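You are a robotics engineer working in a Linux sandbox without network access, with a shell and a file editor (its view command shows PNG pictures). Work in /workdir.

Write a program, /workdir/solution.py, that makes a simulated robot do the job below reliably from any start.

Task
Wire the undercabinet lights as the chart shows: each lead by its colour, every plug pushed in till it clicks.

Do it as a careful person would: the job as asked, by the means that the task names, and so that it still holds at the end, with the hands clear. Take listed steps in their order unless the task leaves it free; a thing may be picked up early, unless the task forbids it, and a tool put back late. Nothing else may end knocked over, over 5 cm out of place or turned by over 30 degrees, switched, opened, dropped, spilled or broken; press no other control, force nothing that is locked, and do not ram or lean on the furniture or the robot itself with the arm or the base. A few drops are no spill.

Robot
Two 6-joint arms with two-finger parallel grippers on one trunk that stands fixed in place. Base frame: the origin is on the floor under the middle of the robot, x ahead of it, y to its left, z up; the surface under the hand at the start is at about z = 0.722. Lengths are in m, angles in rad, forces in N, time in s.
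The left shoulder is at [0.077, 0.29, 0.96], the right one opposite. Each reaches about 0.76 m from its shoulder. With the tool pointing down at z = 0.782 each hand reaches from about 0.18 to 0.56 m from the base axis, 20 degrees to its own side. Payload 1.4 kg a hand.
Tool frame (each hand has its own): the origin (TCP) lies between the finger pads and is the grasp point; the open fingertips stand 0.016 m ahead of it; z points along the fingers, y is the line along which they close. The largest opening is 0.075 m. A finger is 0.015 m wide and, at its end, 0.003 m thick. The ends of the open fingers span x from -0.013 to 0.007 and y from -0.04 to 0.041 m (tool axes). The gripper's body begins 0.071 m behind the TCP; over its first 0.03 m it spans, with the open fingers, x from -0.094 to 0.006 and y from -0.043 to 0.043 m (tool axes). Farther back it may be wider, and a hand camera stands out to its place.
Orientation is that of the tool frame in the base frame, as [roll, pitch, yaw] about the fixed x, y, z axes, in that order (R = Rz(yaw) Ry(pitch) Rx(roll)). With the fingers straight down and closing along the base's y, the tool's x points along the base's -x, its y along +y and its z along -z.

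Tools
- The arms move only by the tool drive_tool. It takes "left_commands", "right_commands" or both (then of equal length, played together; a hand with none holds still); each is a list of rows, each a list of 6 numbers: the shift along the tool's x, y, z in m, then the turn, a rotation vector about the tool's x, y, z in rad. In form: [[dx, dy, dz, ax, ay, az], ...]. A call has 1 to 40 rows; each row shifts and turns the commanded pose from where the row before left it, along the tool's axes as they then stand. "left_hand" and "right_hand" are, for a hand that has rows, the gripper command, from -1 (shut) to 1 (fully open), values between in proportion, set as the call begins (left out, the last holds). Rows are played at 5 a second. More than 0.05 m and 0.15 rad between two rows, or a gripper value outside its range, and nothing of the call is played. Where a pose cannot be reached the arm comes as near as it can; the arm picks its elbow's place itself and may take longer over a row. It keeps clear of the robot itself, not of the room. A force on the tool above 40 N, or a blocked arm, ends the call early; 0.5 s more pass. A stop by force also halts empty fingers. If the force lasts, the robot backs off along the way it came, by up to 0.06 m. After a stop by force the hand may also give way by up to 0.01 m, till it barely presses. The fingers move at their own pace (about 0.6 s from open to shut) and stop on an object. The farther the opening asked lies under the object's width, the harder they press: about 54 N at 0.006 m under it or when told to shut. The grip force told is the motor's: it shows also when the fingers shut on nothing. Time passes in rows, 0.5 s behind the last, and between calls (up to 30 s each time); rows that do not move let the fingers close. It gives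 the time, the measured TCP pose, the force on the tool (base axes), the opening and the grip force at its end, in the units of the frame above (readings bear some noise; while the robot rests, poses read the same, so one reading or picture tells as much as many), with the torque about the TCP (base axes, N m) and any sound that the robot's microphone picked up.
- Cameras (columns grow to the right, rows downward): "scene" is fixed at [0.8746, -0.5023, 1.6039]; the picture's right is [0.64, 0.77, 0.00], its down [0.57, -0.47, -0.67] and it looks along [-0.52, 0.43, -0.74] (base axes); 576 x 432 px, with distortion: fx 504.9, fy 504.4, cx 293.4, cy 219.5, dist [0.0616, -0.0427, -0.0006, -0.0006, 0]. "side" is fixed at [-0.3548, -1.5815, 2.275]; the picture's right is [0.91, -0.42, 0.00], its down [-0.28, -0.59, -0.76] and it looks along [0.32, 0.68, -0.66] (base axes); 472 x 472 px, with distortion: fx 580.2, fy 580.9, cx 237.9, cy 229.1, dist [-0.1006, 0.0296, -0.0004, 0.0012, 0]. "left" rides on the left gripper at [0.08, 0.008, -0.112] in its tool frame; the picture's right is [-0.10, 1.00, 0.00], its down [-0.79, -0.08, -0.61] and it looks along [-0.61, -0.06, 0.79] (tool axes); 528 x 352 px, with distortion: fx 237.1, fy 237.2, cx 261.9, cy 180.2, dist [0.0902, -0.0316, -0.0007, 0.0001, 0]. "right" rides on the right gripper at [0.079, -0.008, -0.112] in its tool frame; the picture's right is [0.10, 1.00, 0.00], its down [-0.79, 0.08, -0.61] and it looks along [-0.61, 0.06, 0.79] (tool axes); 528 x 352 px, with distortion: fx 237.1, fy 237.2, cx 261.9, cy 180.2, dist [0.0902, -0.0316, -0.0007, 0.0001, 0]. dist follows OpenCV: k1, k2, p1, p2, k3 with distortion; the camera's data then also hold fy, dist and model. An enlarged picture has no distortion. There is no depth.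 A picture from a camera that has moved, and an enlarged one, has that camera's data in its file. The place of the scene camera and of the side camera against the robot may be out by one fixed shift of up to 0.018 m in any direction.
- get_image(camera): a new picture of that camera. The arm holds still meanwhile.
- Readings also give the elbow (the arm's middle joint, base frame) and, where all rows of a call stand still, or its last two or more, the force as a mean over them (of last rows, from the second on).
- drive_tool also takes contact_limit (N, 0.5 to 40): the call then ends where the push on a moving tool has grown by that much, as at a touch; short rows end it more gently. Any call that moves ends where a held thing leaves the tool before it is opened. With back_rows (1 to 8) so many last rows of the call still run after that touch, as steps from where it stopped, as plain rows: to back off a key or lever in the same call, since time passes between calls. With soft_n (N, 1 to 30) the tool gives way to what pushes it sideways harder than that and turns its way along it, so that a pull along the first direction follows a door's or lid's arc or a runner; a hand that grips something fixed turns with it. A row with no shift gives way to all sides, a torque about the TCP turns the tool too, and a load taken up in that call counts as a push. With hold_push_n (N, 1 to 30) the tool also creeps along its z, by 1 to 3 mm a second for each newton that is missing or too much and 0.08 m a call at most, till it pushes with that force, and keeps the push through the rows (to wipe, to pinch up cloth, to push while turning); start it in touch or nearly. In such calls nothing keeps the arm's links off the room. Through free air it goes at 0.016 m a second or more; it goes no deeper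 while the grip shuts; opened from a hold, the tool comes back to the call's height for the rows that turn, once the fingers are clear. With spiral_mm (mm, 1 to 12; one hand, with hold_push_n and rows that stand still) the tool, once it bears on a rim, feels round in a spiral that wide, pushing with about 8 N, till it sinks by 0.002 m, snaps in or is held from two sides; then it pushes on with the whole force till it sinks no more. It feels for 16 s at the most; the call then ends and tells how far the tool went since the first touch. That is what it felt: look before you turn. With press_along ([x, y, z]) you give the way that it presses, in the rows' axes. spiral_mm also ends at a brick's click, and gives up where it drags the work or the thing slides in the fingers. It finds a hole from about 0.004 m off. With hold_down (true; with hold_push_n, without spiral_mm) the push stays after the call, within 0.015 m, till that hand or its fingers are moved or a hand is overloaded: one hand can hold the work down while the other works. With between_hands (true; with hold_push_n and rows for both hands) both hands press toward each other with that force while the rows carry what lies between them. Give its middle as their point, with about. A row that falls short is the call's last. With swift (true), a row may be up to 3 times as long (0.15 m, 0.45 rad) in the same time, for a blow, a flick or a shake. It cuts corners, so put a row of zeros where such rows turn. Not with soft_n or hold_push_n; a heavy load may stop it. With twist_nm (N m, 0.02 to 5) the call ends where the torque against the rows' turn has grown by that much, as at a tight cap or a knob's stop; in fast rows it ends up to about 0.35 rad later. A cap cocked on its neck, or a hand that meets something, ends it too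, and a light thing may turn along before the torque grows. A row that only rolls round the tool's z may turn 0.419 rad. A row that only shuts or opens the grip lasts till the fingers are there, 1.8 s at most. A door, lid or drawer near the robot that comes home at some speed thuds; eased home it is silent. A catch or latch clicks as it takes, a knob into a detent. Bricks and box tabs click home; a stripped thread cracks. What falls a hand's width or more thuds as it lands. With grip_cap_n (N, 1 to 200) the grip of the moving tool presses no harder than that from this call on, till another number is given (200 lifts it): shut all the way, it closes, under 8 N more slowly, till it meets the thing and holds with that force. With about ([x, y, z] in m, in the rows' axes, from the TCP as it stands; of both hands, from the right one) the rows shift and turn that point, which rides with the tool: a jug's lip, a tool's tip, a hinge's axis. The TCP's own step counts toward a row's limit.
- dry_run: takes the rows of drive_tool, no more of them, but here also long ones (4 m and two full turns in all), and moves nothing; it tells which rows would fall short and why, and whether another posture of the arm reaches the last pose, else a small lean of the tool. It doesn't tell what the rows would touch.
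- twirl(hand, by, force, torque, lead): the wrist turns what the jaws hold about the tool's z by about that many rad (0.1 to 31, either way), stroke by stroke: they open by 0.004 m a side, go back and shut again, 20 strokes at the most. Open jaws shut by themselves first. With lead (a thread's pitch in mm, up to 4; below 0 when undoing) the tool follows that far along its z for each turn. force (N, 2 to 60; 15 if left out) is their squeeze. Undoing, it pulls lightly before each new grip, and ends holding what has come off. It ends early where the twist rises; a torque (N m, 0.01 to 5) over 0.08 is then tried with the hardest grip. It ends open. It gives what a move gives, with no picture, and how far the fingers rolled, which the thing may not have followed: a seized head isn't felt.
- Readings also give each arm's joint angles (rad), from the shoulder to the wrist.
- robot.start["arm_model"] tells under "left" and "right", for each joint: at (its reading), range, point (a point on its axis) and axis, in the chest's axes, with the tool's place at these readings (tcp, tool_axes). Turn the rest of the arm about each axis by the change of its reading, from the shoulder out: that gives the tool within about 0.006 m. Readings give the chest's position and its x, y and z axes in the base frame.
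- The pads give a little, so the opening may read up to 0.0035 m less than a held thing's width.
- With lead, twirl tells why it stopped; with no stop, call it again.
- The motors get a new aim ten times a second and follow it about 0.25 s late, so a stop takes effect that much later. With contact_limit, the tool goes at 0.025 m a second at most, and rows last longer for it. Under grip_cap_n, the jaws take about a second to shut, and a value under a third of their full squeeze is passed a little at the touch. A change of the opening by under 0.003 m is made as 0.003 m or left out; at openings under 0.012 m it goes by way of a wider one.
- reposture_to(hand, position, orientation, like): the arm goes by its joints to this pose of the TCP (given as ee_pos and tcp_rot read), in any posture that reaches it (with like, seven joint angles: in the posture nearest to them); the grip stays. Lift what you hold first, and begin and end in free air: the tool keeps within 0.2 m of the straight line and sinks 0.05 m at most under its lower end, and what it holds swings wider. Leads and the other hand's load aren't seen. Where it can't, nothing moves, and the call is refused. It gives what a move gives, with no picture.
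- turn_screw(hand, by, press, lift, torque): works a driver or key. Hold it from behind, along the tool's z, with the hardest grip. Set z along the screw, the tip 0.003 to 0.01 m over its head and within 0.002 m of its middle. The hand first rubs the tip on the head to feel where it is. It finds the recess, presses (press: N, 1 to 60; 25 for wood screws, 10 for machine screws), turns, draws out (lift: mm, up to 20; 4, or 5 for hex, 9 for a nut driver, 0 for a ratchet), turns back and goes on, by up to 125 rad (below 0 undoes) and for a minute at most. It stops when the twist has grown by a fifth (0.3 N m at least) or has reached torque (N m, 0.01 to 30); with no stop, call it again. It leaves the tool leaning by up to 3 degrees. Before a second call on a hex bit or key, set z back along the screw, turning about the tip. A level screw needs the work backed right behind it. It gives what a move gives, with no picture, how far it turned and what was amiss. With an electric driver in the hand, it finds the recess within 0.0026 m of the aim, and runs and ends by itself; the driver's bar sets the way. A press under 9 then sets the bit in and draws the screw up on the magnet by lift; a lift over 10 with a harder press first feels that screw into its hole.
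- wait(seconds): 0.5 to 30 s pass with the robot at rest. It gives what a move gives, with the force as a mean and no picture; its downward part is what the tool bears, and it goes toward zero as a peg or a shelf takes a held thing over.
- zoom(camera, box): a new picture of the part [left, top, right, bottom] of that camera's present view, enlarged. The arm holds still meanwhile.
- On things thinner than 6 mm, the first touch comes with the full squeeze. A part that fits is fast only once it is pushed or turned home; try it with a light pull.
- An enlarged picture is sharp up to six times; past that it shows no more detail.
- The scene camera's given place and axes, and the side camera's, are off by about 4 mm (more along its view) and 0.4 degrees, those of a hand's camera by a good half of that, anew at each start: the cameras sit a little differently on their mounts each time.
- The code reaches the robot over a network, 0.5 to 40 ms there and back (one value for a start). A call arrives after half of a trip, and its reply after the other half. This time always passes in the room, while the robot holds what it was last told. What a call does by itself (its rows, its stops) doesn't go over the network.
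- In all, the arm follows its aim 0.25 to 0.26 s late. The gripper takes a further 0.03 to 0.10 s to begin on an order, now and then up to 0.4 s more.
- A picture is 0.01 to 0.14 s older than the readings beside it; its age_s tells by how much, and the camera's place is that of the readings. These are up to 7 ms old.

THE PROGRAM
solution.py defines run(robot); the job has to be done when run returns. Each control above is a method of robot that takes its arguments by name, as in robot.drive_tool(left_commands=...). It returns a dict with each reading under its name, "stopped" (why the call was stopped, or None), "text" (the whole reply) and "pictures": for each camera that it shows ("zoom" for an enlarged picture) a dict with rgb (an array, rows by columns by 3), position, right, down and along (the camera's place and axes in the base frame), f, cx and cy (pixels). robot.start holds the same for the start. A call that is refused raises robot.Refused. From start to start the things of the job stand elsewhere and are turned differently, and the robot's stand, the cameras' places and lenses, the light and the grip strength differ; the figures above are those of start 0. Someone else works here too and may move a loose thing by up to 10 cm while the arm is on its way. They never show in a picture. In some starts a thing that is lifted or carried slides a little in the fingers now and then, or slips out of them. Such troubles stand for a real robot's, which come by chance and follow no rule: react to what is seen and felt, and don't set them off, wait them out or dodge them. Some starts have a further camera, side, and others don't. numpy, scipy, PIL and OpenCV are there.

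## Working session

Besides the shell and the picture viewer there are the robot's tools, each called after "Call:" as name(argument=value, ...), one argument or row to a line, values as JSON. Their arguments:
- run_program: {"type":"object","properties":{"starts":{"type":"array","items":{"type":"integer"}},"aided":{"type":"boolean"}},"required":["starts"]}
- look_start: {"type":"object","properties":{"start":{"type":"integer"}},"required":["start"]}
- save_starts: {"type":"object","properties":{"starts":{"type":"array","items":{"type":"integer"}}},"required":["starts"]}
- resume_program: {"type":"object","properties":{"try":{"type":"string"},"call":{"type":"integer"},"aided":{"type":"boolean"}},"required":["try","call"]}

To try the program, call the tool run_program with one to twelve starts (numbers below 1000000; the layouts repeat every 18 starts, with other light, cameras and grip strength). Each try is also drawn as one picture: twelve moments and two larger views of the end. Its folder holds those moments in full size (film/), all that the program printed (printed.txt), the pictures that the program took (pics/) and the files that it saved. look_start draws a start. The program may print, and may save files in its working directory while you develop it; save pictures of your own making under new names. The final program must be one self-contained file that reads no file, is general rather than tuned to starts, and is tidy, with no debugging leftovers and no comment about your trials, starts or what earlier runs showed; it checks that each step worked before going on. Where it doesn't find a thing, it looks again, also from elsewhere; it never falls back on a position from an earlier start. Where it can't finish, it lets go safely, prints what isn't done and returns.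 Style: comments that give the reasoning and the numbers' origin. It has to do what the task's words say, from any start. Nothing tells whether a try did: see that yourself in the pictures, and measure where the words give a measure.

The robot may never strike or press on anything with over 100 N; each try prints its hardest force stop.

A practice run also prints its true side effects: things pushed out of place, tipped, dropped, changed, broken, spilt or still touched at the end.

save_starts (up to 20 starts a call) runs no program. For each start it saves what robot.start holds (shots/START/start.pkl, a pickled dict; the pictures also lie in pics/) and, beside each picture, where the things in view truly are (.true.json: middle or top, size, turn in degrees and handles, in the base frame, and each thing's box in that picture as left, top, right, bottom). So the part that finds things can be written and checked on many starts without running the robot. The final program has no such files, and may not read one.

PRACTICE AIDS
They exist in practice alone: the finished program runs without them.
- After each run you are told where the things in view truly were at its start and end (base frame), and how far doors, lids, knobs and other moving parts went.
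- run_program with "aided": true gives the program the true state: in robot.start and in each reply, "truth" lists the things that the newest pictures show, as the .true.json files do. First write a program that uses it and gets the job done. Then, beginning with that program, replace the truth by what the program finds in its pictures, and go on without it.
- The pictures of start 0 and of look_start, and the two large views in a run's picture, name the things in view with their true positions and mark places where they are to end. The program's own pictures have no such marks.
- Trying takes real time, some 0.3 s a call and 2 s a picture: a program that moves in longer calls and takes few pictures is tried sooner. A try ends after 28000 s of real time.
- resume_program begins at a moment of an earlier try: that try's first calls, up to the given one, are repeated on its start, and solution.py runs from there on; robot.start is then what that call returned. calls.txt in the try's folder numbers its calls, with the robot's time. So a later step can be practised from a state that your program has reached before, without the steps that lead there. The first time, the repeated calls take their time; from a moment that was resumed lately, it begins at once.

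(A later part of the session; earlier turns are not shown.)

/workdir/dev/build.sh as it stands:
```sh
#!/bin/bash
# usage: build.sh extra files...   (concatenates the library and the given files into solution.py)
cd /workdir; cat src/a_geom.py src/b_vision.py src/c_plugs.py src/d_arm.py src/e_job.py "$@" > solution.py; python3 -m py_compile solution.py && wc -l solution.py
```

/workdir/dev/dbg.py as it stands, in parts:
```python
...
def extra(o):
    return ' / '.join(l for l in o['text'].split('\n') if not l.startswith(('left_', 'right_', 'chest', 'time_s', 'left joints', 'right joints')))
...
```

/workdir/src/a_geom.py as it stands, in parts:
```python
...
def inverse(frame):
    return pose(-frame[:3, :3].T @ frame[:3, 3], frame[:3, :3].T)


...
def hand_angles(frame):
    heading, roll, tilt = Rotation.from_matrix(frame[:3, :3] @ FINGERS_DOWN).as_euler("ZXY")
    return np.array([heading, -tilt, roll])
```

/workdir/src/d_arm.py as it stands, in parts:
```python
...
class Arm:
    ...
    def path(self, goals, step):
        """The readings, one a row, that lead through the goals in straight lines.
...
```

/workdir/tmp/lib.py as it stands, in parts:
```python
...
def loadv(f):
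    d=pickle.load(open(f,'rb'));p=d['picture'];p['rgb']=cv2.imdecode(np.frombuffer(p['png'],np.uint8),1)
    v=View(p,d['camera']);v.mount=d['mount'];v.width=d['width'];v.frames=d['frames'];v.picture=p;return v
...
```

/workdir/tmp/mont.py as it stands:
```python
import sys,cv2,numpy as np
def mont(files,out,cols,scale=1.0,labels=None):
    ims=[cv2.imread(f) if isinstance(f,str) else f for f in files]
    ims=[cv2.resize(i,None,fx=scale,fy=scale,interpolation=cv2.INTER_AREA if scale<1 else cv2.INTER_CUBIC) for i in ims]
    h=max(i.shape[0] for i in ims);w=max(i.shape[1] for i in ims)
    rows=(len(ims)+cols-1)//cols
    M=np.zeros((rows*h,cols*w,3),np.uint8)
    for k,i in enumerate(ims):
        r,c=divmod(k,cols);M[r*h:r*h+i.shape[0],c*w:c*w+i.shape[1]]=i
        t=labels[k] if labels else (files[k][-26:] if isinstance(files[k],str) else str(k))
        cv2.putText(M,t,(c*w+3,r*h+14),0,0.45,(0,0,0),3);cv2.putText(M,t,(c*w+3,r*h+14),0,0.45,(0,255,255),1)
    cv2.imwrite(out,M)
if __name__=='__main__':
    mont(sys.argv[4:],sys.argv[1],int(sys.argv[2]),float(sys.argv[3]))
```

```bash
cd /workdir && grep "INSPECT [A-Z ]*\[ *\(-\|2\.\|1\.[3-9]\)" runs/031_*/log.txt | cut -c1-220; grep -B1 -A1 "learn failed" runs/031_*/log.txt | cut -c1-200; for s in 42 53 48; do echo == $s; grep "SEATED\|INSPECT\|SURVEY" runs/031_start$s/log.txt | cut -c1-170; done
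```

```text
runs/031_start39/log.txt:[235] INSPECT DRIVER OUT [ 1.3 -0.4  0.1  5.6 -0.   0.8] 0.78 hole 0.0 truth [-9. 69. 36. 90. 89.] [ -8. 240.  37.  91.  88.]
runs/031_start40/log.txt:[466] INSPECT DIMMER A [ 2.1  0.3  0.1 -9.6 -0.9 -0.3] 0.56 hole 0.0 truth [ -84. -318.    7.   19.   90.] [-11.  23.  36.  91.  90.]
runs/031_start42/log.txt:[328] INSPECT DIMMER C [-4.4 -1.8 -0.1 -2.3  1.3 -0.5] 0.85 hole 0.15625 truth [ -99. -301.    7.   41.   90.] [-16. -48.  36. 117.  90.]
runs/031_start42/log.txt:[356] INSPECT DIMMER C [ -7.3  -2.1  -0.  -44.8  -1.2   1.1] 0.3 hole 0.0 truth [ -99. -301.    7.   41.   90.] [-16. -48.  36.   5.  89.]
runs/031_start42/log.txt:[471] INSPECT DIMMER A [ 1.5  0.8  0.2 22.2 -1.1 -0. ] 0.71 hole 0.0 truth [ -93. -278.    7.   25.   90.] [-13.  44.  36. -91.  90.]
runs/031_start42/log.txt:[524] INSPECT DIMMER C [ 2.5  2.   0.1 -5.8 -0.5 -0.1] 0.45 hole 0.09375 truth [ -18. -124.   36.   90.   91.] [-16. -48.  36. 105.  90.]
runs/031_start45/log.txt:[491] INSPECT DIMMER A [-0.1  0.   0.1 -4.5 -0.9  0.2] 0.71 hole 0.0 truth [ -19. -234.   36.   90.   89.] [-20.  22.  36.  90.  90.]
runs/031_start53/log.txt:[89] INSPECT DIMMER B [-1.3  0.2  0.3 -9.6 -3.5 -0.1] 0.89 hole 0.0 truth [-11. -32.  35.  90.  93.] [-95. 205.   7. 120.  90.]
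runs/031_start53/log.txt:[114] INSPECT DIMMER B [-1.7  0.2  0.3 79.4 -3.   3. ] 0.86 hole 0.0 truth [-11. -32.  35.  90.  93.] [-95. 205.   7. 120.  90.]
runs/031_start53/log.txt:[560] INSPECT DIMMER B [ -0.5   0.5   0.3 -11.4  -2.2  -0.9] 0.85 hole 0.0 truth [-11. -32.  36.  89.  91.] [-10. 136.  36.  90.  91.]
runs/031_start42/log.txt-[323] SEATED DIMMER C [-15.    0.1  -0.4  -0.4  -0.1   0.6] [-6.1 -2.1  1.2] 
runs/031_start42/log.txt:[327] learn failed 57 0.11
runs/031_start42/log.txt-[328] INSPECT DIMMER C [-4.4 -1.8 -0.1 -2.3  1.3 -0.5] 0.85 hole 0.15625 truth [ -99. -301.    7.   41.   90.] [-16. -48.  36. 117.  90.]
runs/031_start42/log.txt:[330] learn failed 24 0.05
runs/031_start42/log.txt-[339] closed 0.0133 [-1.8 -0.4 -3.9 -0.1  0.4 -0.1] [-3.7 -3.8 -0.3] 0.027
--
runs/031_start42/log.txt-[351] push 0 [-19.6  -0.2  -2.7   0.    0.5   0.1] [ 9.4  8.1 -2.1] 
runs/031_start42/log.txt:[355] learn failed 37 0.07
runs/031_start42/log.txt-[356] INSPECT DIMMER C [ -7.3  -2.1  -0.  -44.8  -1.2   1.1] 0.3 hole 0.0 truth [ -99. -301.    7.   41.   90.] [-16. -48.  36.   5.  89.]
== 42
[25] SURVEY blue [-99.9 210.8   7.4 150.6  -1.6   1.6] [-79.1 247.1   7.5 150.8  -1.8   2.1] truth [ -72.  270.    7. -120.   90.] [ -94.  234.    7. -120.   90.]
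[48] SURVEY blue [-109.1   41.     7.2  -95.     0.7   -1.7] [-119.2  192.8    7.2  -35.1    0.9   -1.5] truth [-109.   65.    7.   -5.   90.] [-114.  217.    7.   55.   
[79] SEATED DIMMER B [-14.9  -0.2  -0.2   0.6  -0.2  -0.7] [-7.7  2.8  0.3] 
[84] INSPECT DIMMER B [ 0.7  0.2  0.1  4.2 -0.8  0.2] 0.83 hole 0.0 truth [-14.  -2.  36.  90.  90.] [-119.  205.    7.   88.   90.]
[91] SURVEY blue [-122.8  181.4    7.3   -2.2    1.7   -0.5] truth [-14.  -2.  36.  90.  90.] [-119.  205.    7.   88.   90.]
[120] SEATED SINK [-15.1  -0.5  -0.4   0.4   0.   -0.7] [ 2.9 -1.5  4.1] 
[125] INSPECT SINK [ 0.8  0.2  0.2  3.6 -1.   0.5] 0.87 hole 0.0 truth [-14.  -2.  36.  90.  90.] [-10. 166.  36.  90.  90.]
[133] SURVEY red [-17.5 416.9   7.7 166.3   3.2   0.7] [ -7.7 457.5   7.5 166.4   1.9   1.1] truth [   4.  479.    7. -103.   90.] [  -6.  438.    7. -103.   90.]
[161] SURVEY red [-132.6   96.9   10.5  -45.7   15.5   -1.9] [-86.3 295.9   7.1  17.2   0.1  -1.7] truth [-131.  121.   11.   45.   73.] [-78. 319.   7. 107.  90.]
[194] SEATED DIMMER IN [-15.2  -0.6  -0.2   0.1   0.2  -0.3] [ 3.7 -0.9  2.8] 
[199] INSPECT DIMMER IN [ 0.7 -0.   0.1  4.3 -0.7  1.3] 0.73 hole 0.0 truth [-12.  90.  36.  91.  90.] [-77. 319.   7. 124.  90.]
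[206] SURVEY red [-85.1 296.7   7.3  34.2  -1.4  -1.1] truth [-12.  90.  36.  91.  90.] [-77. 319.   7. 124.  90.]
[237] SEATED DRIVER OUT [-15.3  -0.7   0.5   0.1   0.3  -0.4] [3.1 1.1 4.1] 
[242] INSPECT DRIVER OUT [ 1.   0.4  0.   7.8 -0.5  0.4] 0.72 hole 0.0 truth [-12.  90.  36.  91.  90.] [ -7. 261.  36.  90.  89.]
[267] SURVEY green [-110.2 -287.3    7.4 -179.    -1.4   -1.3] [-109.1 -329.4    7.4 -178.4   -1.6    1.7] truth [-119. -264.    7.  -89.   90.] [-119. -306.    7.  -89. 
[291] SURVEY green [ -97.4 -128.1    7.3   90.5    0.6    2.7] [ -95.1 -331.3    7.   -49.1   -0.3    0.7] truth [-105. -309.    7.   85.   90.] [-101. -106.    7. -161. 
[323] SEATED DIMMER C [-15.    0.1  -0.4  -0.4  -0.1   0.6] [-6.1 -2.1  1.2] 
[328] INSPECT DIMMER C [-4.4 -1.8 -0.1 -2.3  1.3 -0.5] 0.85 hole 0.15625 truth [ -99. -301.    7.   41.   90.] [-16. -48.  36. 117.  90.]
[356] INSPECT DIMMER C [ -7.3  -2.1  -0.  -44.8  -1.2   1.1] 0.3 hole 0.0 truth [ -99. -301.    7.   41.   90.] [-16. -48.  36.   5.  89.]
[363] SURVEY green [ -89.5 -322.7    7.   -49.1   -0.4   -0.7] truth [ -99. -301.    7.   41.   90.] [-16. -48.  36.   5.  89.]
[394] SEATED RANGE [-15.1   0.9  -0.8  -0.1  -0.2   0.5] [-7.1 -3.6  0.6] 
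[399] INSPECT RANGE [ 0.9  0.4  0.1 -4.3 -1.3 -0.6] 0.69 hole 0.0 truth [ -18. -124.   36.   90.   90.] [-16. -48.  36.  31.  90.]
[407] SURVEY yellow [-124.8 -438.8    7.8  175.4   -2.1    3.6] [-128.6 -480.6    8.7  175.4   -6.5   -2.7] truth [-137. -416.    7.  -95.   90.] [-142. -458.    7.  -95.
[432] SURVEY yellow [ -98.  -187.9    8.1   87.8   -2.8    5.3] [ -74.1 -366.3    8.   -34.8   -0.2  -10. ] truth [ -85. -344.    7.   79.   90.] [-103. -166.    7.  180.
[466] SEATED DIMMER A [-13.2   0.7  -0.7   0.1  -0.5   0.4] [4.4 3.1 1.9] 
[471] INSPECT DIMMER A [ 1.5  0.8  0.2 22.2 -1.1 -0. ] 0.71 hole 0.0 truth [ -93. -278.    7.   25.   90.] [-13.  44.  36. -91.  90.]
[478] SURVEY yellow [ -84.5 -299.9    7.4  -65.4   -1.1   -2.6] truth [ -93. -278.    7.   25.   90.] [-13.  44.  36. -91.  90.]
[510] SEATED BAR [-13.1   0.6  -0.9  -0.1  -0.2   0.7] [-4.8 -0.7 -0.1] 
[515] INSPECT BAR [ 0.9  0.1  0.1 -8.7 -0.8 -1. ] 0.62 hole 0.0 truth [ -20. -212.   36.   90.   90.] [-13.  44.  36. -90.  90.]
[518] INSPECT DIMMER A [ 0.7  0.2  0.1 21.  -1.1  0.5] 0.74 hole 0.0 truth [ -20. -212.   36.   90.   90.] [-13.  44.  36. -90.  90.]
[521] INSPECT BAR [ 0.9  0.3  0.1 -7.  -0.9 -0.6] 0.54 hole 0.0 truth [ -20. -212.   36.   90.   90.] [-13.  44.  36. -90.  90.]
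[524] INSPECT DIMMER C [ 2.5  2.   0.1 -5.8 -0.5 -0.1] 0.45 hole 0.09375 truth [ -18. -124.   36.   90.   91.] [-16. -48.  36. 105.  90.]
[527] INSPECT RANGE [ 0.2  0.5  0.1 -4.2 -1.5 -0.6] 0.76 hole 0.0 truth [ -18. -124.   36.   90.   91.] [-16. -48.  36. 105.  90.]
[531] INSPECT DIMMER IN [ 0.7  0.1  0.1  4.7 -0.8  0.9] 0.76 hole 0.0 truth [-12.  90.  36.  91.  90.] [ -7. 261.  36.  90.  89.]
[534] INSPECT DRIVER OUT [ 1.   0.   0.1  7.1 -0.4  0.3] 0.73 hole 0.0 truth [-12.  90.  36.  91.  90.] [ -7. 261.  36.  90.  89.]
[537] INSPECT DIMMER B [ 0.7  0.1  0.1  4.5 -1.2 -0.1] 0.78 hole 0.0 truth [-14.  -2.  36.  90.  90.] [-10. 166.  36.  90.  90.]
[540] INSPECT SINK [ 0.5 -0.1  0.2  3.6 -1.3  0.6] 0.89 hole 0.0 truth [-14.  -2.  36.  90.  90.] [-10. 166.  36.  90.  90.]
== 53
[28] SURVEY blue [-184.9  291.6    7.5  157.2   -2.2   -0.8] [-167.7  329.9    7.5  156.5   -1.7   -1.5] truth [-165.  319.    7. -113.   90.] [-181.  280.    7. -113.   
[51] SURVEY blue [-106.5   39.6    9.9  -76.5    1.4  -35.8] [-98.9 217.5   7.2   9.6   0.9  -0.8] truth [-103.   29.   10.   13.   90.] [-96. 207.   7.  99.  90.]
[84] SEATED DIMMER B [-17.6  -0.   -0.8   1.3   0.6  -0.6] [ 2.  -6.3  4.8] 
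[89] INSPECT DIMMER B [-1.3  0.2  0.3 -9.6 -3.5 -0.1] 0.89 hole 0.0 truth [-11. -32.  35.  90.  93.] [-95. 205.   7. 120.  90.]
[114] INSPECT DIMMER B [-1.7  0.2  0.3 79.4 -3.   3. ] 0.86 hole 0.0 truth [-11. -32.  35.  90.  93.] [-95. 205.   7. 120.  90.]
[121] SURVEY blue [-98.6 215.4   7.2  30.4  -1.2  -0.3] truth [-11. -32.  35.  90.  93.] [-95. 205.   7. 120.  90.]
[150] SEATED SINK [-16.   -0.7   0.5   0.1   0.2  -0.3] [-3.7  1.1  3.6] 
[155] INSPECT SINK [ 0.3 -0.   0.1  2.6 -1.5  1. ] 0.8 hole 0.0 truth [-11. -32.  35.  90.  92.] [-10. 136.  36.  91.  90.]
[166] SURVEY red [   8.5  456.6    7.8 -149.1    3.3   -1.3] [ -11.9  492.1    7.4 -149.2    1.5   -1.7] truth [ -9. 483.   7. -59.  90.] [ 12. 447.   7. -59.  90.]
[191] SURVEY red [-134.7  155.1    9.3  -60.    10.2   -1.1] [-85.8 362.    7.1  19.9   0.1   1.4] truth [-131.  145.    9.   30.   80.] [-83. 352.   7. 110.  90.]
[227] SEATED DIMMER IN [-15.6  -0.3   0.3   0.7   0.6  -1. ] [ 3.2 -5.8  4.4] 
[232] INSPECT DIMMER IN [ 0.7  0.2  0.1  3.9 -0.9  0.2] 0.75 hole 0.0 truth [-10.  60.  36.  90.  89.] [-83. 347.   7. 142.  90.]
[239] SURVEY red [-86.3 357.7   7.3  52.7  -0.9   1.7] truth [-10.  60.  36.  90.  89.] [-83. 347.   7. 142.  90.]
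[274] SEATED DRIVER OUT [-16.9  -0.4   0.8   0.5  -0.1  -0.2] [ 1.5 -1.7  4.3] 
[279] INSPECT DRIVER OUT [ 0.1  0.4  0.1  7.1 -2.   0.2] 0.75 hole 0.0 truth [-10.  60.  36.  90.  90.] [-10. 231.  36.  90.  91.]
[304] SURVEY green [ -83.2 -258.7    7.6 -157.9   -2.3   -1.2] [ -66.7 -297.3    7.2 -156.4    0.9   -1.2] truth [ -80. -270.    7.  -67.   90.] [ -63. -307.    7.  -67. 
[327] SURVEY green [ -78.  -100.9    9.3   64.4    0.3   26.9] [-117.  -280.     7.4  -19.2    1.3    1.9] truth [-114. -291.    7.   71.   90.] [ -75. -112.    9.  154. 
[363] SEATED DIMMER C [-14.6  -0.   -0.4  -0.2   0.    0.1] [3.1 2.9 2.6] 
[368] INSPECT DIMMER C [ 0.3  0.5  0.1 -2.5 -0.7 -0.5] 0.77 hole 0.0 truth [-114. -291.    7.   75.   90.] [-10. -78.  36.  90.  90.]
[375] SURVEY green [-117.1 -280.2    7.4  -15.4    1.     2.3] truth [-114. -291.    7.   75.   90.] [-10. -78.  36.  90.  90.]
[406] SEATED RANGE [-15.5   0.3   0.1  -0.2   0.4   0.2] [2.  1.9 6.2] 
[411] INSPECT RANGE [ 0.7  0.5  0.1 -2.7 -0.7 -0.3] 0.75 hole 0.0 truth [ -10. -154.   36.   90.   90.] [-10. -78.  36.  90.  90.]
[419] SURVEY yellow [-158.4 -287.3    7.3  164.4   -0.6   -2.5] [-167.2 -324.8    7.6  164.5   -1.3   -4. ] truth [-155. -298.    7. -105.   90.] [-164. -336.    7. -105.
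[442] SURVEY yellow [-107.2 -132.4    9.9   89.   -11.5    3.2] [-126.2 -340.3    7.7  -74.3   -2.7   -2. ] truth [-123. -351.    7. -164.   90.] [-104. -143.    9.  -92.
[486] SEATED DIMMER A [-15.1   0.4  -0.4  -0.2   0.4   0.6] [-8.  -3.5  1.8] 
[491] INSPECT DIMMER A [ 0.4  0.3  0.1 -4.9 -1.5 -0.5] 0.68 hole 0.0 truth [-119. -314.    7.   23.   90.] [ -10.   14.   36. -134.   91.]
[498] SURVEY yellow [-122.6 -303.4    7.7  -67.7   -2.7   -1.6] truth [-119. -314.    7.   23.   90.] [ -10.   14.   36. -134.   91.]
[533] SEATED BAR [-14.4   0.1  -0.5   0.4   0.4  -0.3] [ 3.9 -0.2  2.6] 
[538] INSPECT BAR [ 0.8  0.5  0.1 -4.8 -0.5 -0.7] 0.67 hole 0.0 truth [ -10. -242.   36.   90.   89.] [ -10.   14.   36. -139.   90.]
[541] INSPECT DIMMER A [ 0.5  0.2  0.1 -5.3 -1.6 -0.3] 0.71 hole 0.0 truth [ -10. -242.   36.   90.   89.] [ -10.   14.   36. -139.   90.]
[544] INSPECT BAR [ 0.8  0.5  0.1 -4.7 -0.5 -0.6] 0.7 hole 0.0 truth [ -10. -242.   36.   90.   89.] [ -10.   14.   36. -139.   90.]
[547] INSPECT DIMMER C [ 0.7  0.3  0.1 -2.9 -0.9 -0.3] 0.81 hole 0.0 truth [ -10. -154.   36.   90.   90.] [-10. -78.  36.  90.  90.]
[550] INSPECT RANGE [ 0.5  0.6  0.1 -3.  -1.4 -0.4] 0.76 hole 0.0 truth [ -10. -154.   36.   90.   90.] [-10. -78.  36.  90.  90.]
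[554] INSPECT DIMMER IN [ 0.4  0.3  0.1  4.2 -0.9 -0.1] 0.75 hole 0.0 truth [-10.  60.  36.  90.  90.] [-10. 231.  36.  90.  91.]
[557] INSPECT DRIVER OUT [ 0.3  0.1  0.1  7.3 -2.1  0.2] 0.75 hole 0.0 truth [-10.  60.  36.  90.  90.] [-10. 231.  36.  90.  91.]
[560] INSPECT DIMMER B [ -0.5   0.5   0.3 -11.4  -2.2  -0.9] 0.85 hole 0.0 truth [-11. -32.  36.  89.  91.] [-10. 136.  36.  90.  91.]
[584] INSPECT DIMMER B [  0.9   0.6   0.2 -12.2  -1.4  -2.2] 0.84 hole 0.0 truth [-11. -32.  36.  88.  90.] [-10. 136.  36.  90.  91.]
[587] INSPECT SINK [ 0.2 -0.1  0.2  2.4 -2.1  0.8] 0.88 hole 0.0 truth [-11. -32.  36.  88.  90.] [-10. 136.  36.  90.  91.]
== 48
[25] SURVEY blue [-143.   300.9    7.9  169.1   -2.8    3.5] [-134.5  341.8    8.1  169.6   -3.3    3.8] truth [-142.  340.    7. -102.   90.] [-151.  298.    7. -102.   
[48] SURVEY blue [-116.1   35.2   11.3  -63.8   19.5   -1.9] [-101.7  220.6    7.2  -15.1    0.5   -1.9] truth [-120.   33.   12.   27.   70.] [-108.  219.    7.   75.   
[79] SEATED DIMMER B [-14.4  -0.2  -0.9   0.4  -0.1  -0.4] [-3.   1.6  2.8] 
[84] INSPECT DIMMER B [ 1.   0.2  0.1  6.2 -1.2  0. ] 0.73 hole 0.0 truth [-16. -23.  36.  90.  90.] [-105.  219.    7.  126.   90.]
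[91] SURVEY blue [-98.2 221.5   7.   36.4  -0.4   0.7] truth [-16. -23.  36.  90.  90.] [-105.  219.    7.  126.   90.]
[123] SEATED SINK [-12.5   0.1  -1.3   0.2  -0.5  -0.3] [ 5.7 -3.5 -3.3] 
[128] INSPECT SINK [ 0.8  0.3  0.1  5.6 -1.3 -0.1] 0.73 hole 0.0 truth [-16. -23.  36.  90.  90.] [-19. 145.  36.  90.  89.]
[136] SURVEY red [-163.7  413.8    7.8 -153.    -2.5   -2.7] [-182.6  450.8    8.1 -152.4    2.3    6.2] truth [-194.  448.    7.  -63.   90.] [-173.  412.    7.  -63.   
[161] SURVEY red [-109.1   32.4   10.9  -65.4   17.5   -1.9] [-87.8 248.2   7.5  23.4  -1.4  -2.5] truth [-113.   31.   11.   25.   72.] [-95. 246.   7. 113.  90.]
[192] SEATED DIMMER IN [-14.4   0.1  -0.5   0.2  -0.1  -0.4] [-2.8  2.7  1.1] 
[197] INSPECT DIMMER IN [ 0.9  0.1  0.   5.6 -1.4  0.5] 0.61 hole 0.0 truth [-18.  69.  36.  90.  90.] [-95. 247.   7. 119.  90.]
[204] SURVEY red [-87.5 248.5   7.7  28.6  -2.5  -1.6] truth [-18.  69.  36.  90.  90.] [-95. 247.   7. 119.  90.]
[241] SEATED DRIVER OUT [-15.2  -0.1   0.5   0.4   0.3  -0.2] [-2.6  0.3  3.9] 
[246] INSPECT DRIVER OUT [ 0.6  0.4  0.  10.2 -0.5  0.3] 0.59 hole 0.0 truth [-18.  69.  36.  90.  90.] [-21. 240.  36.  90.  89.]
[271] SURVEY green [-190.1 -231.7    7.7 -174.3   -3.3   -0.8] [-185.3 -273.3    7.5 -174.3   -2.1   -0.7] truth [-190. -236.    7.  -84.   90.] [-184. -277.    7.  -84. 
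[294] SURVEY green [-109.6 -101.2    9.6   82.1    0.2   33.6] [-109.3 -301.3    7.5   11.3    1.9    1.1] truth [-107. -304.    7.  102.   90.] [-111. -103.   10.  172. 
[328] SEATED DIMMER C [-15.4  -0.3  -0.4  -0.2   0.4   0.7] [0.3 1.5 4. ] 
[333] INSPECT DIMMER C [ 0.5  0.4  0.2 -3.6 -1.4 -0.6] 0.81 hole 0.0 truth [-105. -303.    7.   61.   90.] [-15. -69.  36.  90.  90.]
[340] SURVEY green [-106.9 -301.5    7.2  -29.1    1.4    0.1] truth [-105. -303.    7.   61.   90.] [-15. -69.  36.  90.  90.]
[371] SEATED RANGE [-15.3   0.3  -0.3  -0.3   0.4   0.5] [1.4 3.  3.2] 
[376] INSPECT RANGE [ 0.7  0.5  0.1 -3.8 -1.1 -0.6] 0.73 hole 0.0 truth [ -14. -145.   36.   90.   90.] [-15. -69.  36.  90.  90.]
[384] SURVEY yellow [-119.7 -434.8    8.3 -170.3   -4.6    3. ] [-113.2 -475.8    7.7 -170.2   -2.    -3. ] truth [-117. -438.    7.  -80.   90.] [-109. -478.    7.  -80.
[407] SURVEY yellow [-108.2 -186.1   12.2   40.6   23.1    4.4] [ -82.9 -393.3    7.4  -12.9   -0.6   -3.9] truth [ -81. -396.    7.   77.   90.] [-108. -188.   12.  130.
[437] SEATED DIMMER A [-13.9   0.3  -0.8  -0.1  -0.1   0.3] [2.7 4.2 1.9] 
[442] INSPECT DIMMER A [ 0.6  0.3  0.1 -7.7 -0.7 -0.5] 0.58 hole 0.0 truth [ -89. -339.    7.   15.   90.] [-17.  23.  36.  90.  90.]
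[449] SURVEY yellow [ -91.2 -337.2    7.7  -76.1   -2.1   -2.5] truth [ -89. -339.    7.   15.   90.] [-17.  23.  36.  90.  90.]
[479] SEATED BAR [-14.    0.4  -0.3  -0.3   1.6  -0.2] [-2.4 -0.   0.8] stops so far: 1 / stopped in row 3 (right hand): the arm was blocked; the commanded pose is now th
[484] INSPECT BAR [ 0.8  0.2  0.1 -7.5  0.1 -0.8] 0.61 hole 0.0 truth [ -14. -233.   36.   90.   89.] [-17.  23.  36.  90.  90.]
[487] INSPECT DIMMER A [ 0.7  0.2  0.  -8.2 -0.9 -0.4] 0.6 hole 0.0 truth [ -14. -233.   36.   90.   89.] [-17.  23.  36.  90.  90.]
[490] INSPECT BAR [ 0.8  0.2  0.  -8.2  0.1 -0.8] 0.63 hole 0.0 truth [ -14. -233.   36.   90.   89.] [-17.  23.  36.  90.  90.]
[493] INSPECT DIMMER C [ 0.6  0.4  0.1 -3.5 -1.3 -0. ] 0.83 hole 0.0 truth [ -14. -145.   36.   90.   90.] [-15. -69.  36.  90.  90.]
[496] INSPECT RANGE [ 0.5  0.5  0.1 -3.7 -1.2 -0.4] 0.83 hole 0.0 truth [ -14. -145.   36.   90.   90.] [-15. -69.  36.  90.  90.]
[500] INSPECT DIMMER IN [ 0.8 -0.   0.1  6.7 -1.5  0.4] 0.67 hole 0.0 truth [-18.  69.  36.  90.  90.] [-21. 240.  36.  90.  89.]
[503] INSPECT DRIVER OUT [ 0.9  0.3  0.  10.5 -0.8  0.3] 0.64 hole 0.0 truth [-18.  69.  36.  90.  90.] [-21. 240.  36.  90.  89.]
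[506] INSPECT DIMMER B [ 0.9 -0.   0.1  6.4 -1.4 -0.1] 0.73 hole 0.0 truth [-16. -23.  36.  90.  90.] [-19. 145.  36.  90.  91.]
[509] INSPECT SINK [ 0.4 -0.1  0.1  5.5 -2.   0.5] 0.73 hole 0.0 truth [-16. -23.  36.  90.  90.] [-19. 145.  36.  90.  91.]
```

```bash
cd /workdir && awk -F'[][]' '$2>=243 && $2<=366' runs/031_start42/log.txt | grep -v "push\|spot" | cut -c1-170; python3 tmp/mont.py tmp/m.png 2 1 runs/031_start42/v327_nolearn.jpg runs/031_start42/v328_check.jpg runs/031_start42/v330_nolearn.jpg runs/031_start42/v355_nolearn.jpg
```

```text
[249] mount [ 2.3 -1.  -0.4  0.   0.   0. ]
[251] learn 431 0.7 73.3 [  3.3 -16.7   0.8   1.8  -2.5   1.5]
[253] learn 160 0.72 8.7 [ 1.1 -1.5  0.7  0.1 -0.1 -0.2]
[255] learn 229 0.78 5.8 [-0.3 -1.1  0.2 -0.2 -0.3  0. ]
[257] learn 313 0.65 5.7 [-3.2 -0.7 -1.5  0.3  0.   0. ]
[259] learn 112 0.78 5.1 [-1.3  1.3  0.1  0.3 -0.2  0.1]
[261] learn 466 0.65 4.8 [ 1.   1.2  0.3  0.1 -0.1  0.2]
[265] learn 377 0.78 6.5 [ 5.   0.4  1.1  0.3 -0.  -0.2]
[267] SURVEY green [-110.2 -287.3    7.4 -179.    -1.4   -1.3] [-109.1 -329.4    7.4 -178.4   -1.6    1.7] truth [-119. -264.    7.  -89.   90.] [-119. -306.    7.  -89. 
[269] edge roll 0.01 0.0
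[273] closed 0.013 [ 0.1  0.2 -0.5  0.2  0.3 -0.2] [3.4 0.7 3.1] 0.032
[273] landing [-110.  -130.     6.9   98.7    0.     0. ] 1.0
[276] hang [-124.  -269.1  475.3  -84.6   -7.5   47.6] [ -98. -297.   34.   -7.    3.] [-127. -245.  471. -175.   88.]
[285] learn 501 0.62 3.9 [ 0.5 -0.7 -0.2 -0.1 -0.1 -0.2]
[290] learn 389 0.79 4.6 [1.3 0.2 0.5 0.1 0.  0. ]
[291] SURVEY green [ -97.4 -128.1    7.3   90.5    0.6    2.7] [ -95.1 -331.3    7.   -49.1   -0.3    0.7] truth [-105. -309.    7.   85.   90.] [-101. -106.    7. -161. 
[293] edge roll 0.0 0.0
[297] closed 0.013 [-0.2  0.9  0.1  0.4 -0.2 -0.2] [-4.8 -3.1  1.4] 0.032
[303] learn 265 0.69 4.0 [-1.2  0.8  0.2 -0.1 -0.1  0.1]
[304] inhand [ 0.8  0.1 -2.  -0.2  0.9 -0.2] 65 0.76 0.013
[304] hole DIMMER C 0.0 [-0.    0.17  0.14] 0.96875
[308] learn 253 0.71 2.5 [-1.   0.1 -0.5 -0.   0.1  0.1]
[308] gate2 [-31.4   0.3  -1.1  -0.    0.3   0.2] [-7.7 -5.3  1.3] 
[309] touch [-23.1  -0.4   1.1  -0.   -0.1   0.1] [-9.3 -6.9  2.1] 
[314] learn 248 0.7 7.8 [-3.8  1.  -1.2 -0.2 -0.1  0.4]
[314] DEPTH 0 [-20.3   0.2  -0.5  -0.3  -0.3   0.3] [-20.   -7.7  -0.1] 
[323] learn 236 0.68 8.0 [-1.6  0.5 -0.1 -0.1 -0.3  0.2]
[323] SEATED DIMMER C [-15.    0.1  -0.4  -0.4  -0.1   0.6] [-6.1 -2.1  1.2] 
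[327] learn failed 57 0.11
[328] INSPECT DIMMER C [-4.4 -1.8 -0.1 -2.3  1.3 -0.5] 0.85 hole 0.15625 truth [ -99. -301.    7.   41.   90.] [-16. -48.  36. 117.  90.]
[330] learn failed 24 0.05
[339] closed 0.0133 [-1.8 -0.4 -3.9 -0.1  0.4 -0.1] [-3.7 -3.8 -0.3] 0.027
[355] learn failed 37 0.07
[356] INSPECT DIMMER C [ -7.3  -2.1  -0.  -44.8  -1.2   1.1] 0.3 hole 0.0 truth [ -99. -301.    7.   41.   90.] [-16. -48.  36.   5.  89.]
[358] learn 492 0.69 3.5 [ 0.4 -0.3 -0.2 -0.1 -0.1 -0.1]
[362] learn 362 0.74 4.0 [0.6 0.4 0.5 0.1 0.  0.1]
[363] SURVEY green [ -89.5 -322.7    7.   -49.1   -0.4   -0.7] truth [ -99. -301.    7.   41.   90.] [-16. -48.  36.   5.  89.]
[365] edge roll 0.02 0.0
```

View /workdir/tmp/m.png

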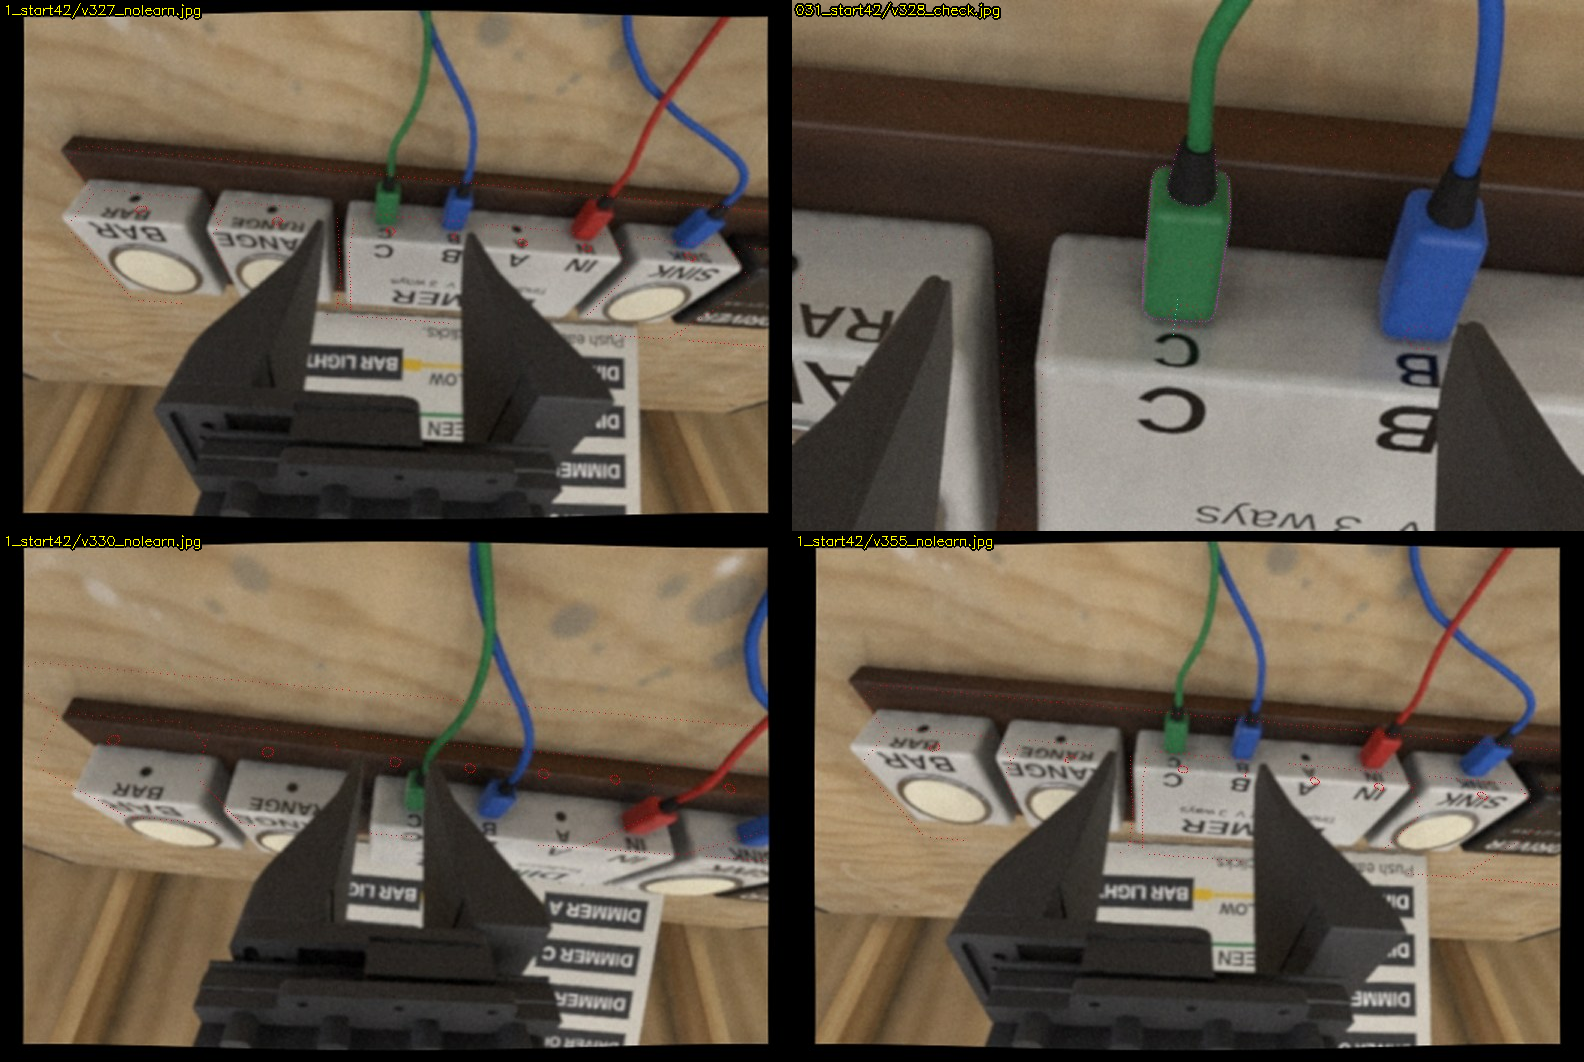

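```bash
cd /workdir && cat > tmp/t1.py <<'EOF'
exec(open('tmp/lib.py').read())
import os
for f in sorted(glob.glob('runs/031_start42/v*.pkl')):
    n=int(os.path.basename(f)[1:4])
    if 320<n<360 or n>510:
        v=loadv(f); tool=v.camera@inverse(v.mount)
        print(os.path.basename(f), (tool[:3,3]*1e3).round(1), hand_angles(tool).round(3), 'cam read', (np.array(v.picture['position'])*1e3).round(1), v.picture.get('age_s'))
print(v.picture.keys())
EOF
python3 tmp/t1.py; sed -n 323,331p runs/031_start42/calls.txt;sed -n 352,357p runs/031_start42/calls.txt; grep "^\[52[0-9]" runs/031_start42/log.txt | cut -c1-150
```

```text
v327_nolearn.pkl [-67.9 -69.9 114.5] [-0.003  0.263 -0.007] cam read [362.6  21.4 929.7] 0.108
v328_check.pkl [-67.9 -69.9 114.5] [-0.003  0.263 -0.007] cam read [362.5  21.3 929.8] 0.108
v330_nolearn.pkl [-62.3 -71.9  81.6] [-0.007  0.521  0.001] cam read [350.7  20.7 865.5] 0.092
v355_nolearn.pkl [-70.3 -70.4 111.8] [-0.003  0.253 -0.009] cam read [361.1  20.9 928.2] 0.118
v356_check.pkl [-70.3 -70.4 111.8] [-0.003  0.253 -0.009] cam read [361.1  21.  928.2] 0.094
v359_survey.pkl [-165.1 -140.8  278.5] [-0.004  0.296  0.007] cam read [ 262.9  -52.1 1090.2] 0.112
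v515_check.pkl [ -69.6 -235.4  113.3] [-0.009  0.099 -0.005] cam read [ 377.5 -141.3  944.6] 0.104
v518_check.pkl [-73.7  25.  112.1] [0.015 0.69  0.004] cam read [332.7 112.5 875.1] 0.095
v521_check.pkl [ -71.6 -235.5  110.3] [-0.026  0.113 -0.009] cam read [ 373.7 -138.3  940.5] 0.103
v524_check.pkl [-73.5 -67.8 109.9] [0.015 0.241 0.012] cam read [360.5  19.2 926.4] 0.088
v527_check.pkl [ -69.9 -148.8  106.1] [-0.012  0.098 -0.018] cam read [378.3 -53.4 939.2] 0.116
v531_check.pkl [-73.2  68.5 111.4] [-0.014  0.094 -0.003] cam read [360.9 182.1 936.2] 0.11
v534_check.pkl [-72.  242.  110.3] [0.019 0.094 0.011] cam read [360.7 355.4 931.6] 0.088
v537_check.pkl [-71.5 -25.2 112.1] [-0.023  0.108 -0.011] cam read [361.7  87.9 937.6] 0.093
v540_check.pkl [-71.9 148.2 107.4] [0.025 0.085 0.018] cam read [362.5 257.1 931.7] 0.107
dict_keys(['position', 'right', 'down', 'along', 'f', 'cx', 'cy', 'age_s', 'png', 'rgb'])
323 430.1 s get_image
324 431.9 s drive_tool
325 433.0 s drive_tool
326 434.8 s drive_tool
327 434.8 s get_image
328 434.9 s zoom
329 436.6 s drive_tool
330 436.7 s get_image
331 438.3 s drive_tool
352 462.1 s drive_tool
353 463.4 s drive_tool
354 465.3 s drive_tool
355 465.4 s get_image
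356 465.5 s zoom
357 468.2 s drive_tool
[520] learn 172 0.54 3.1 [ 0.5 -1.3  0.3 -0.  -0.1 -0.2]
[521] INSPECT BAR [ 0.9  0.3  0.1 -7.  -0.9 -0.6] 0.54 hole 0.0 truth [ -20. -212.   36.   90.   90.] [-13.  44.  36. -90.  90.]
[523] learn 291 0.58 3.0 [-0.6  0.8  0.8  0.2 -0.1  0.1]
[524] INSPECT DIMMER C [ 2.5  2.   0.1 -5.8 -0.5 -0.1] 0.45 hole 0.09375 truth [ -18. -124.   36.   90.   91.] [-16. -48.  36. 105.  90.]
[526] learn 197 0.57 2.7 [-0.6 -1.7 -1.6 -0.3  0.2 -0.2]
[527] INSPECT RANGE [ 0.2  0.5  0.1 -4.2 -1.5 -0.6] 0.76 hole 0.0 truth [ -18. -124.   36.   90.   91.] [-16. -48.  36. 105.  90.]
```

```bash
cd /workdir && cat > dev/peek3.py <<'EOF'

def run(robot):
    o = robot.start
    print(o["time_s"], o["right_ee_pos"], o["right_tcp_rot"], o["right_joint angles"], extra(o))
    for k in range(8):
        if k in (4, 6):
            robot.wait(seconds=0.5)
        o = robot.get_image(camera="right")
        p = o["pictures"]["right"]
        g = np.float32(p["rgb"].mean(2))[60:170, 20:500]
        if k == 0: g0 = g
        print(k, o["time_s"], p["age_s"], o["right_ee_pos"], o["right_tcp_rot"], o["right_joint angles"], cv2.phaseCorrelate(g0, g)[0])
EOF
dev/build.sh dev/dbg.py dev/peek3.py
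```

```text
1738 solution.py
```

Call:
resume_program(
  try="031_start42",
  call=326,
)

```text
start 42: the program crashed; ended at 435 s after 1 calls; force stops 0; side effects: none; picture: runs/035_start42/film.png
truly, at the start (base frame, m): red lead middle [0.643, 0.51, 0.725]; red plug middle [0.521, 0.561, 0.729], turned -103.0 degrees; red plug middle [0.512, 0.52, 0.729], turned -103.0 degrees; blue lead middle [0.5, 0.391, 0.726]; blue plug middle [0.451, 0.35, 0.729], turned -120.0 degrees; blue plug middle [0.43, 0.314, 0.729], turned -120.0 degrees; green lead middle [0.55, -0.204, 0.725]; green plug middle [0.419, -0.185, 0.729], turned -89.0 degrees; green plug middle [0.42, -0.227, 0.729], turned -89.0 degrees; yellow lead middle [0.532, -0.369, 0.725]; yellow plug middle [0.405, -0.337, 0.729], turned -95.0 degrees; yellow plug middle [0.401, -0.379, 0.729], turned -95.0 degrees
truly, at the end (base frame, m): red lead middle [0.394, 0.252, 0.737]; red plug middle [0.516, 0.172, 0.758], turned 91.0 degrees; red plug middle [0.516, 0.343, 0.758], turned 90.0 degrees; blue lead middle [0.416, 0.117, 0.738]; blue plug middle [0.516, 0.08, 0.758], turned 90.0 degrees; blue plug middle [0.516, 0.248, 0.758], turned 90.0 degrees; green lead middle [0.376, -0.047, 0.732]; green plug middle [0.44, -0.221, 0.729], turned 41.0 degrees; green plug middle [0.516, 0.034, 0.758], turned 117.0 degrees; yellow lead middle [0.532, -0.369, 0.725]; yellow plug middle [0.405, -0.337, 0.729], turned -95.0 degrees; yellow plug middle [0.401, -0.379, 0.729], turned -95.0 degrees; wiring chart middle [0.817, 0.145, 0.855], turned -88.0 degrees
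434.8 [0.4638, 0.0254, 0.8363] [-3.1, 0.218, -3.133] [0.681, 1.206, 0.0, 0.499, 1.292, 1.738, 0.665] 
Traceback (most recent call last):
  File "solution.py", line 1738, in run
    print(k, o["time_s"], p["age_s"], o["right_ee_pos"], o["right_tcp_rot"], o["right_joint angles"], cv2.phaseCorrelate(g0, g)[0])
             ~^^^^^^^^^^
KeyError: 'time_s'
```

```bash
cd /workdir && cat > dev/peek3.py <<'EOF'

def run(robot):
    o = robot.start
    print(o["time_s"], o["right_ee_pos"], o["right_tcp_rot"], o["right_joint angles"], extra(o))
    for k in range(8):
        if k in (3, 5, 7):
            o = robot.wait(seconds=0.5)
            print(o["time_s"], o["right_ee_pos"], o["right_tcp_rot"], o["right_joint angles"], extra(o))
        o = robot.get_image(camera="right")
        p = o["pictures"]["right"]
        g = np.float32(p["rgb"].mean(2))[60:170, 20:500].copy()
        if k == 0: g0 = g
        print(k, p["age_s"], p["position"], p["along"], cv2.phaseCorrelate(g0, g)[0], list(o.keys()) if k == 0 else "")
EOF
dev/build.sh dev/dbg.py dev/peek3.py
```

```text
1739 solution.py
```

Call:
resume_program(
  try="031_start42",
  call=326,
)

```text
start 42: the program ran to its end; ended at 438 s after 11 calls; force stops 0; side effects: none; picture: runs/036_start42/film.png
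truly, at the start (base frame, m): red lead middle [0.643, 0.51, 0.725]; red plug middle [0.521, 0.561, 0.729], turned -103.0 degrees; red plug middle [0.512, 0.52, 0.729], turned -103.0 degrees; blue lead middle [0.5, 0.391, 0.726]; blue plug middle [0.451, 0.35, 0.729], turned -120.0 degrees; blue plug middle [0.43, 0.314, 0.729], turned -120.0 degrees; green lead middle [0.55, -0.204, 0.725]; green plug middle [0.419, -0.185, 0.729], turned -89.0 degrees; green plug middle [0.42, -0.227, 0.729], turned -89.0 degrees; yellow lead middle [0.532, -0.369, 0.725]; yellow plug middle [0.405, -0.337, 0.729], turned -95.0 degrees; yellow plug middle [0.401, -0.379, 0.729], turned -95.0 degrees
truly, at the end (base frame, m): red lead middle [0.394, 0.252, 0.737]; red plug middle [0.516, 0.172, 0.758], turned 91.0 degrees; red plug middle [0.516, 0.343, 0.758], turned 90.0 degrees; blue lead middle [0.416, 0.117, 0.738]; blue plug middle [0.516, 0.08, 0.758], turned 90.0 degrees; blue plug middle [0.516, 0.248, 0.758], turned 90.0 degrees; green lead middle [0.376, -0.047, 0.732]; green plug middle [0.44, -0.221, 0.729], turned 41.0 degrees; green plug middle [0.516, 0.034, 0.758], turned 117.0 degrees; yellow lead middle [0.532, -0.369, 0.725]; yellow plug middle [0.405, -0.337, 0.729], turned -95.0 degrees; yellow plug middle [0.401, -0.379, 0.729], turned -95.0 degrees; wiring chart middle [0.817, 0.145, 0.855], turned -88.0 degrees
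434.8 [0.4638, 0.0254, 0.8363] [-3.1, 0.218, -3.133] [0.681, 1.206, 0.0, 0.499, 1.292, 1.738, 0.665] 
0 0.098 [0.3625 0.0215 0.9297] [ 0.7656  0.0332 -0.6425] (0.0, 0.0) ['stopped', 'text', 'taken', 'pictures']
1 0.091 [0.3625 0.0215 0.9298] [ 0.7654  0.0331 -0.6428] (1.222328764604839, 2.853768844764687) 
2 0.108 [0.3624 0.0214 0.9298] [ 0.7652  0.0329 -0.643 ] (2.5972492882961262, 4.005574262414207) 
436.0 [0.4624, 0.0241, 0.8353] [-3.094, 0.213, -3.133] [0.681, 1.204, 0.0, 0.504, 1.295, 1.738, 0.665] 
3 0.088 [0.362  0.0206 0.929 ] [ 0.7616  0.0301 -0.6473] (0.28112886868052556, -0.32529551290008385) 
4 0.105 [0.362  0.0206 0.929 ] [ 0.7616  0.0301 -0.6474] (0.4612309019963732, -0.1538984038074247) 
437.1 [0.4624, 0.0241, 0.8353] [-3.094, 0.211, -3.133] [0.681, 1.204, 0.0, 0.504, 1.295, 1.738, 0.665] 
5 0.119 [0.362  0.0206 0.929 ] [ 0.7615  0.03   -0.6475] (0.29656788139539003, -0.26197154691317337) 
6 0.102 [0.362  0.0206 0.929 ] [ 0.7615  0.03   -0.6475] (0.2729861007676675, -0.24730327444355282) 
438.2 [0.4624, 0.024, 0.8353] [-3.094, 0.211, -3.133] [0.681, 1.204, 0.0, 0.504, 1.295, 1.738, 0.665] 
7 0.116 [0.362  0.0206 0.929 ] [ 0.7614  0.0299 -0.6476] (0.2762529072862776, -0.14555861631309597)
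```

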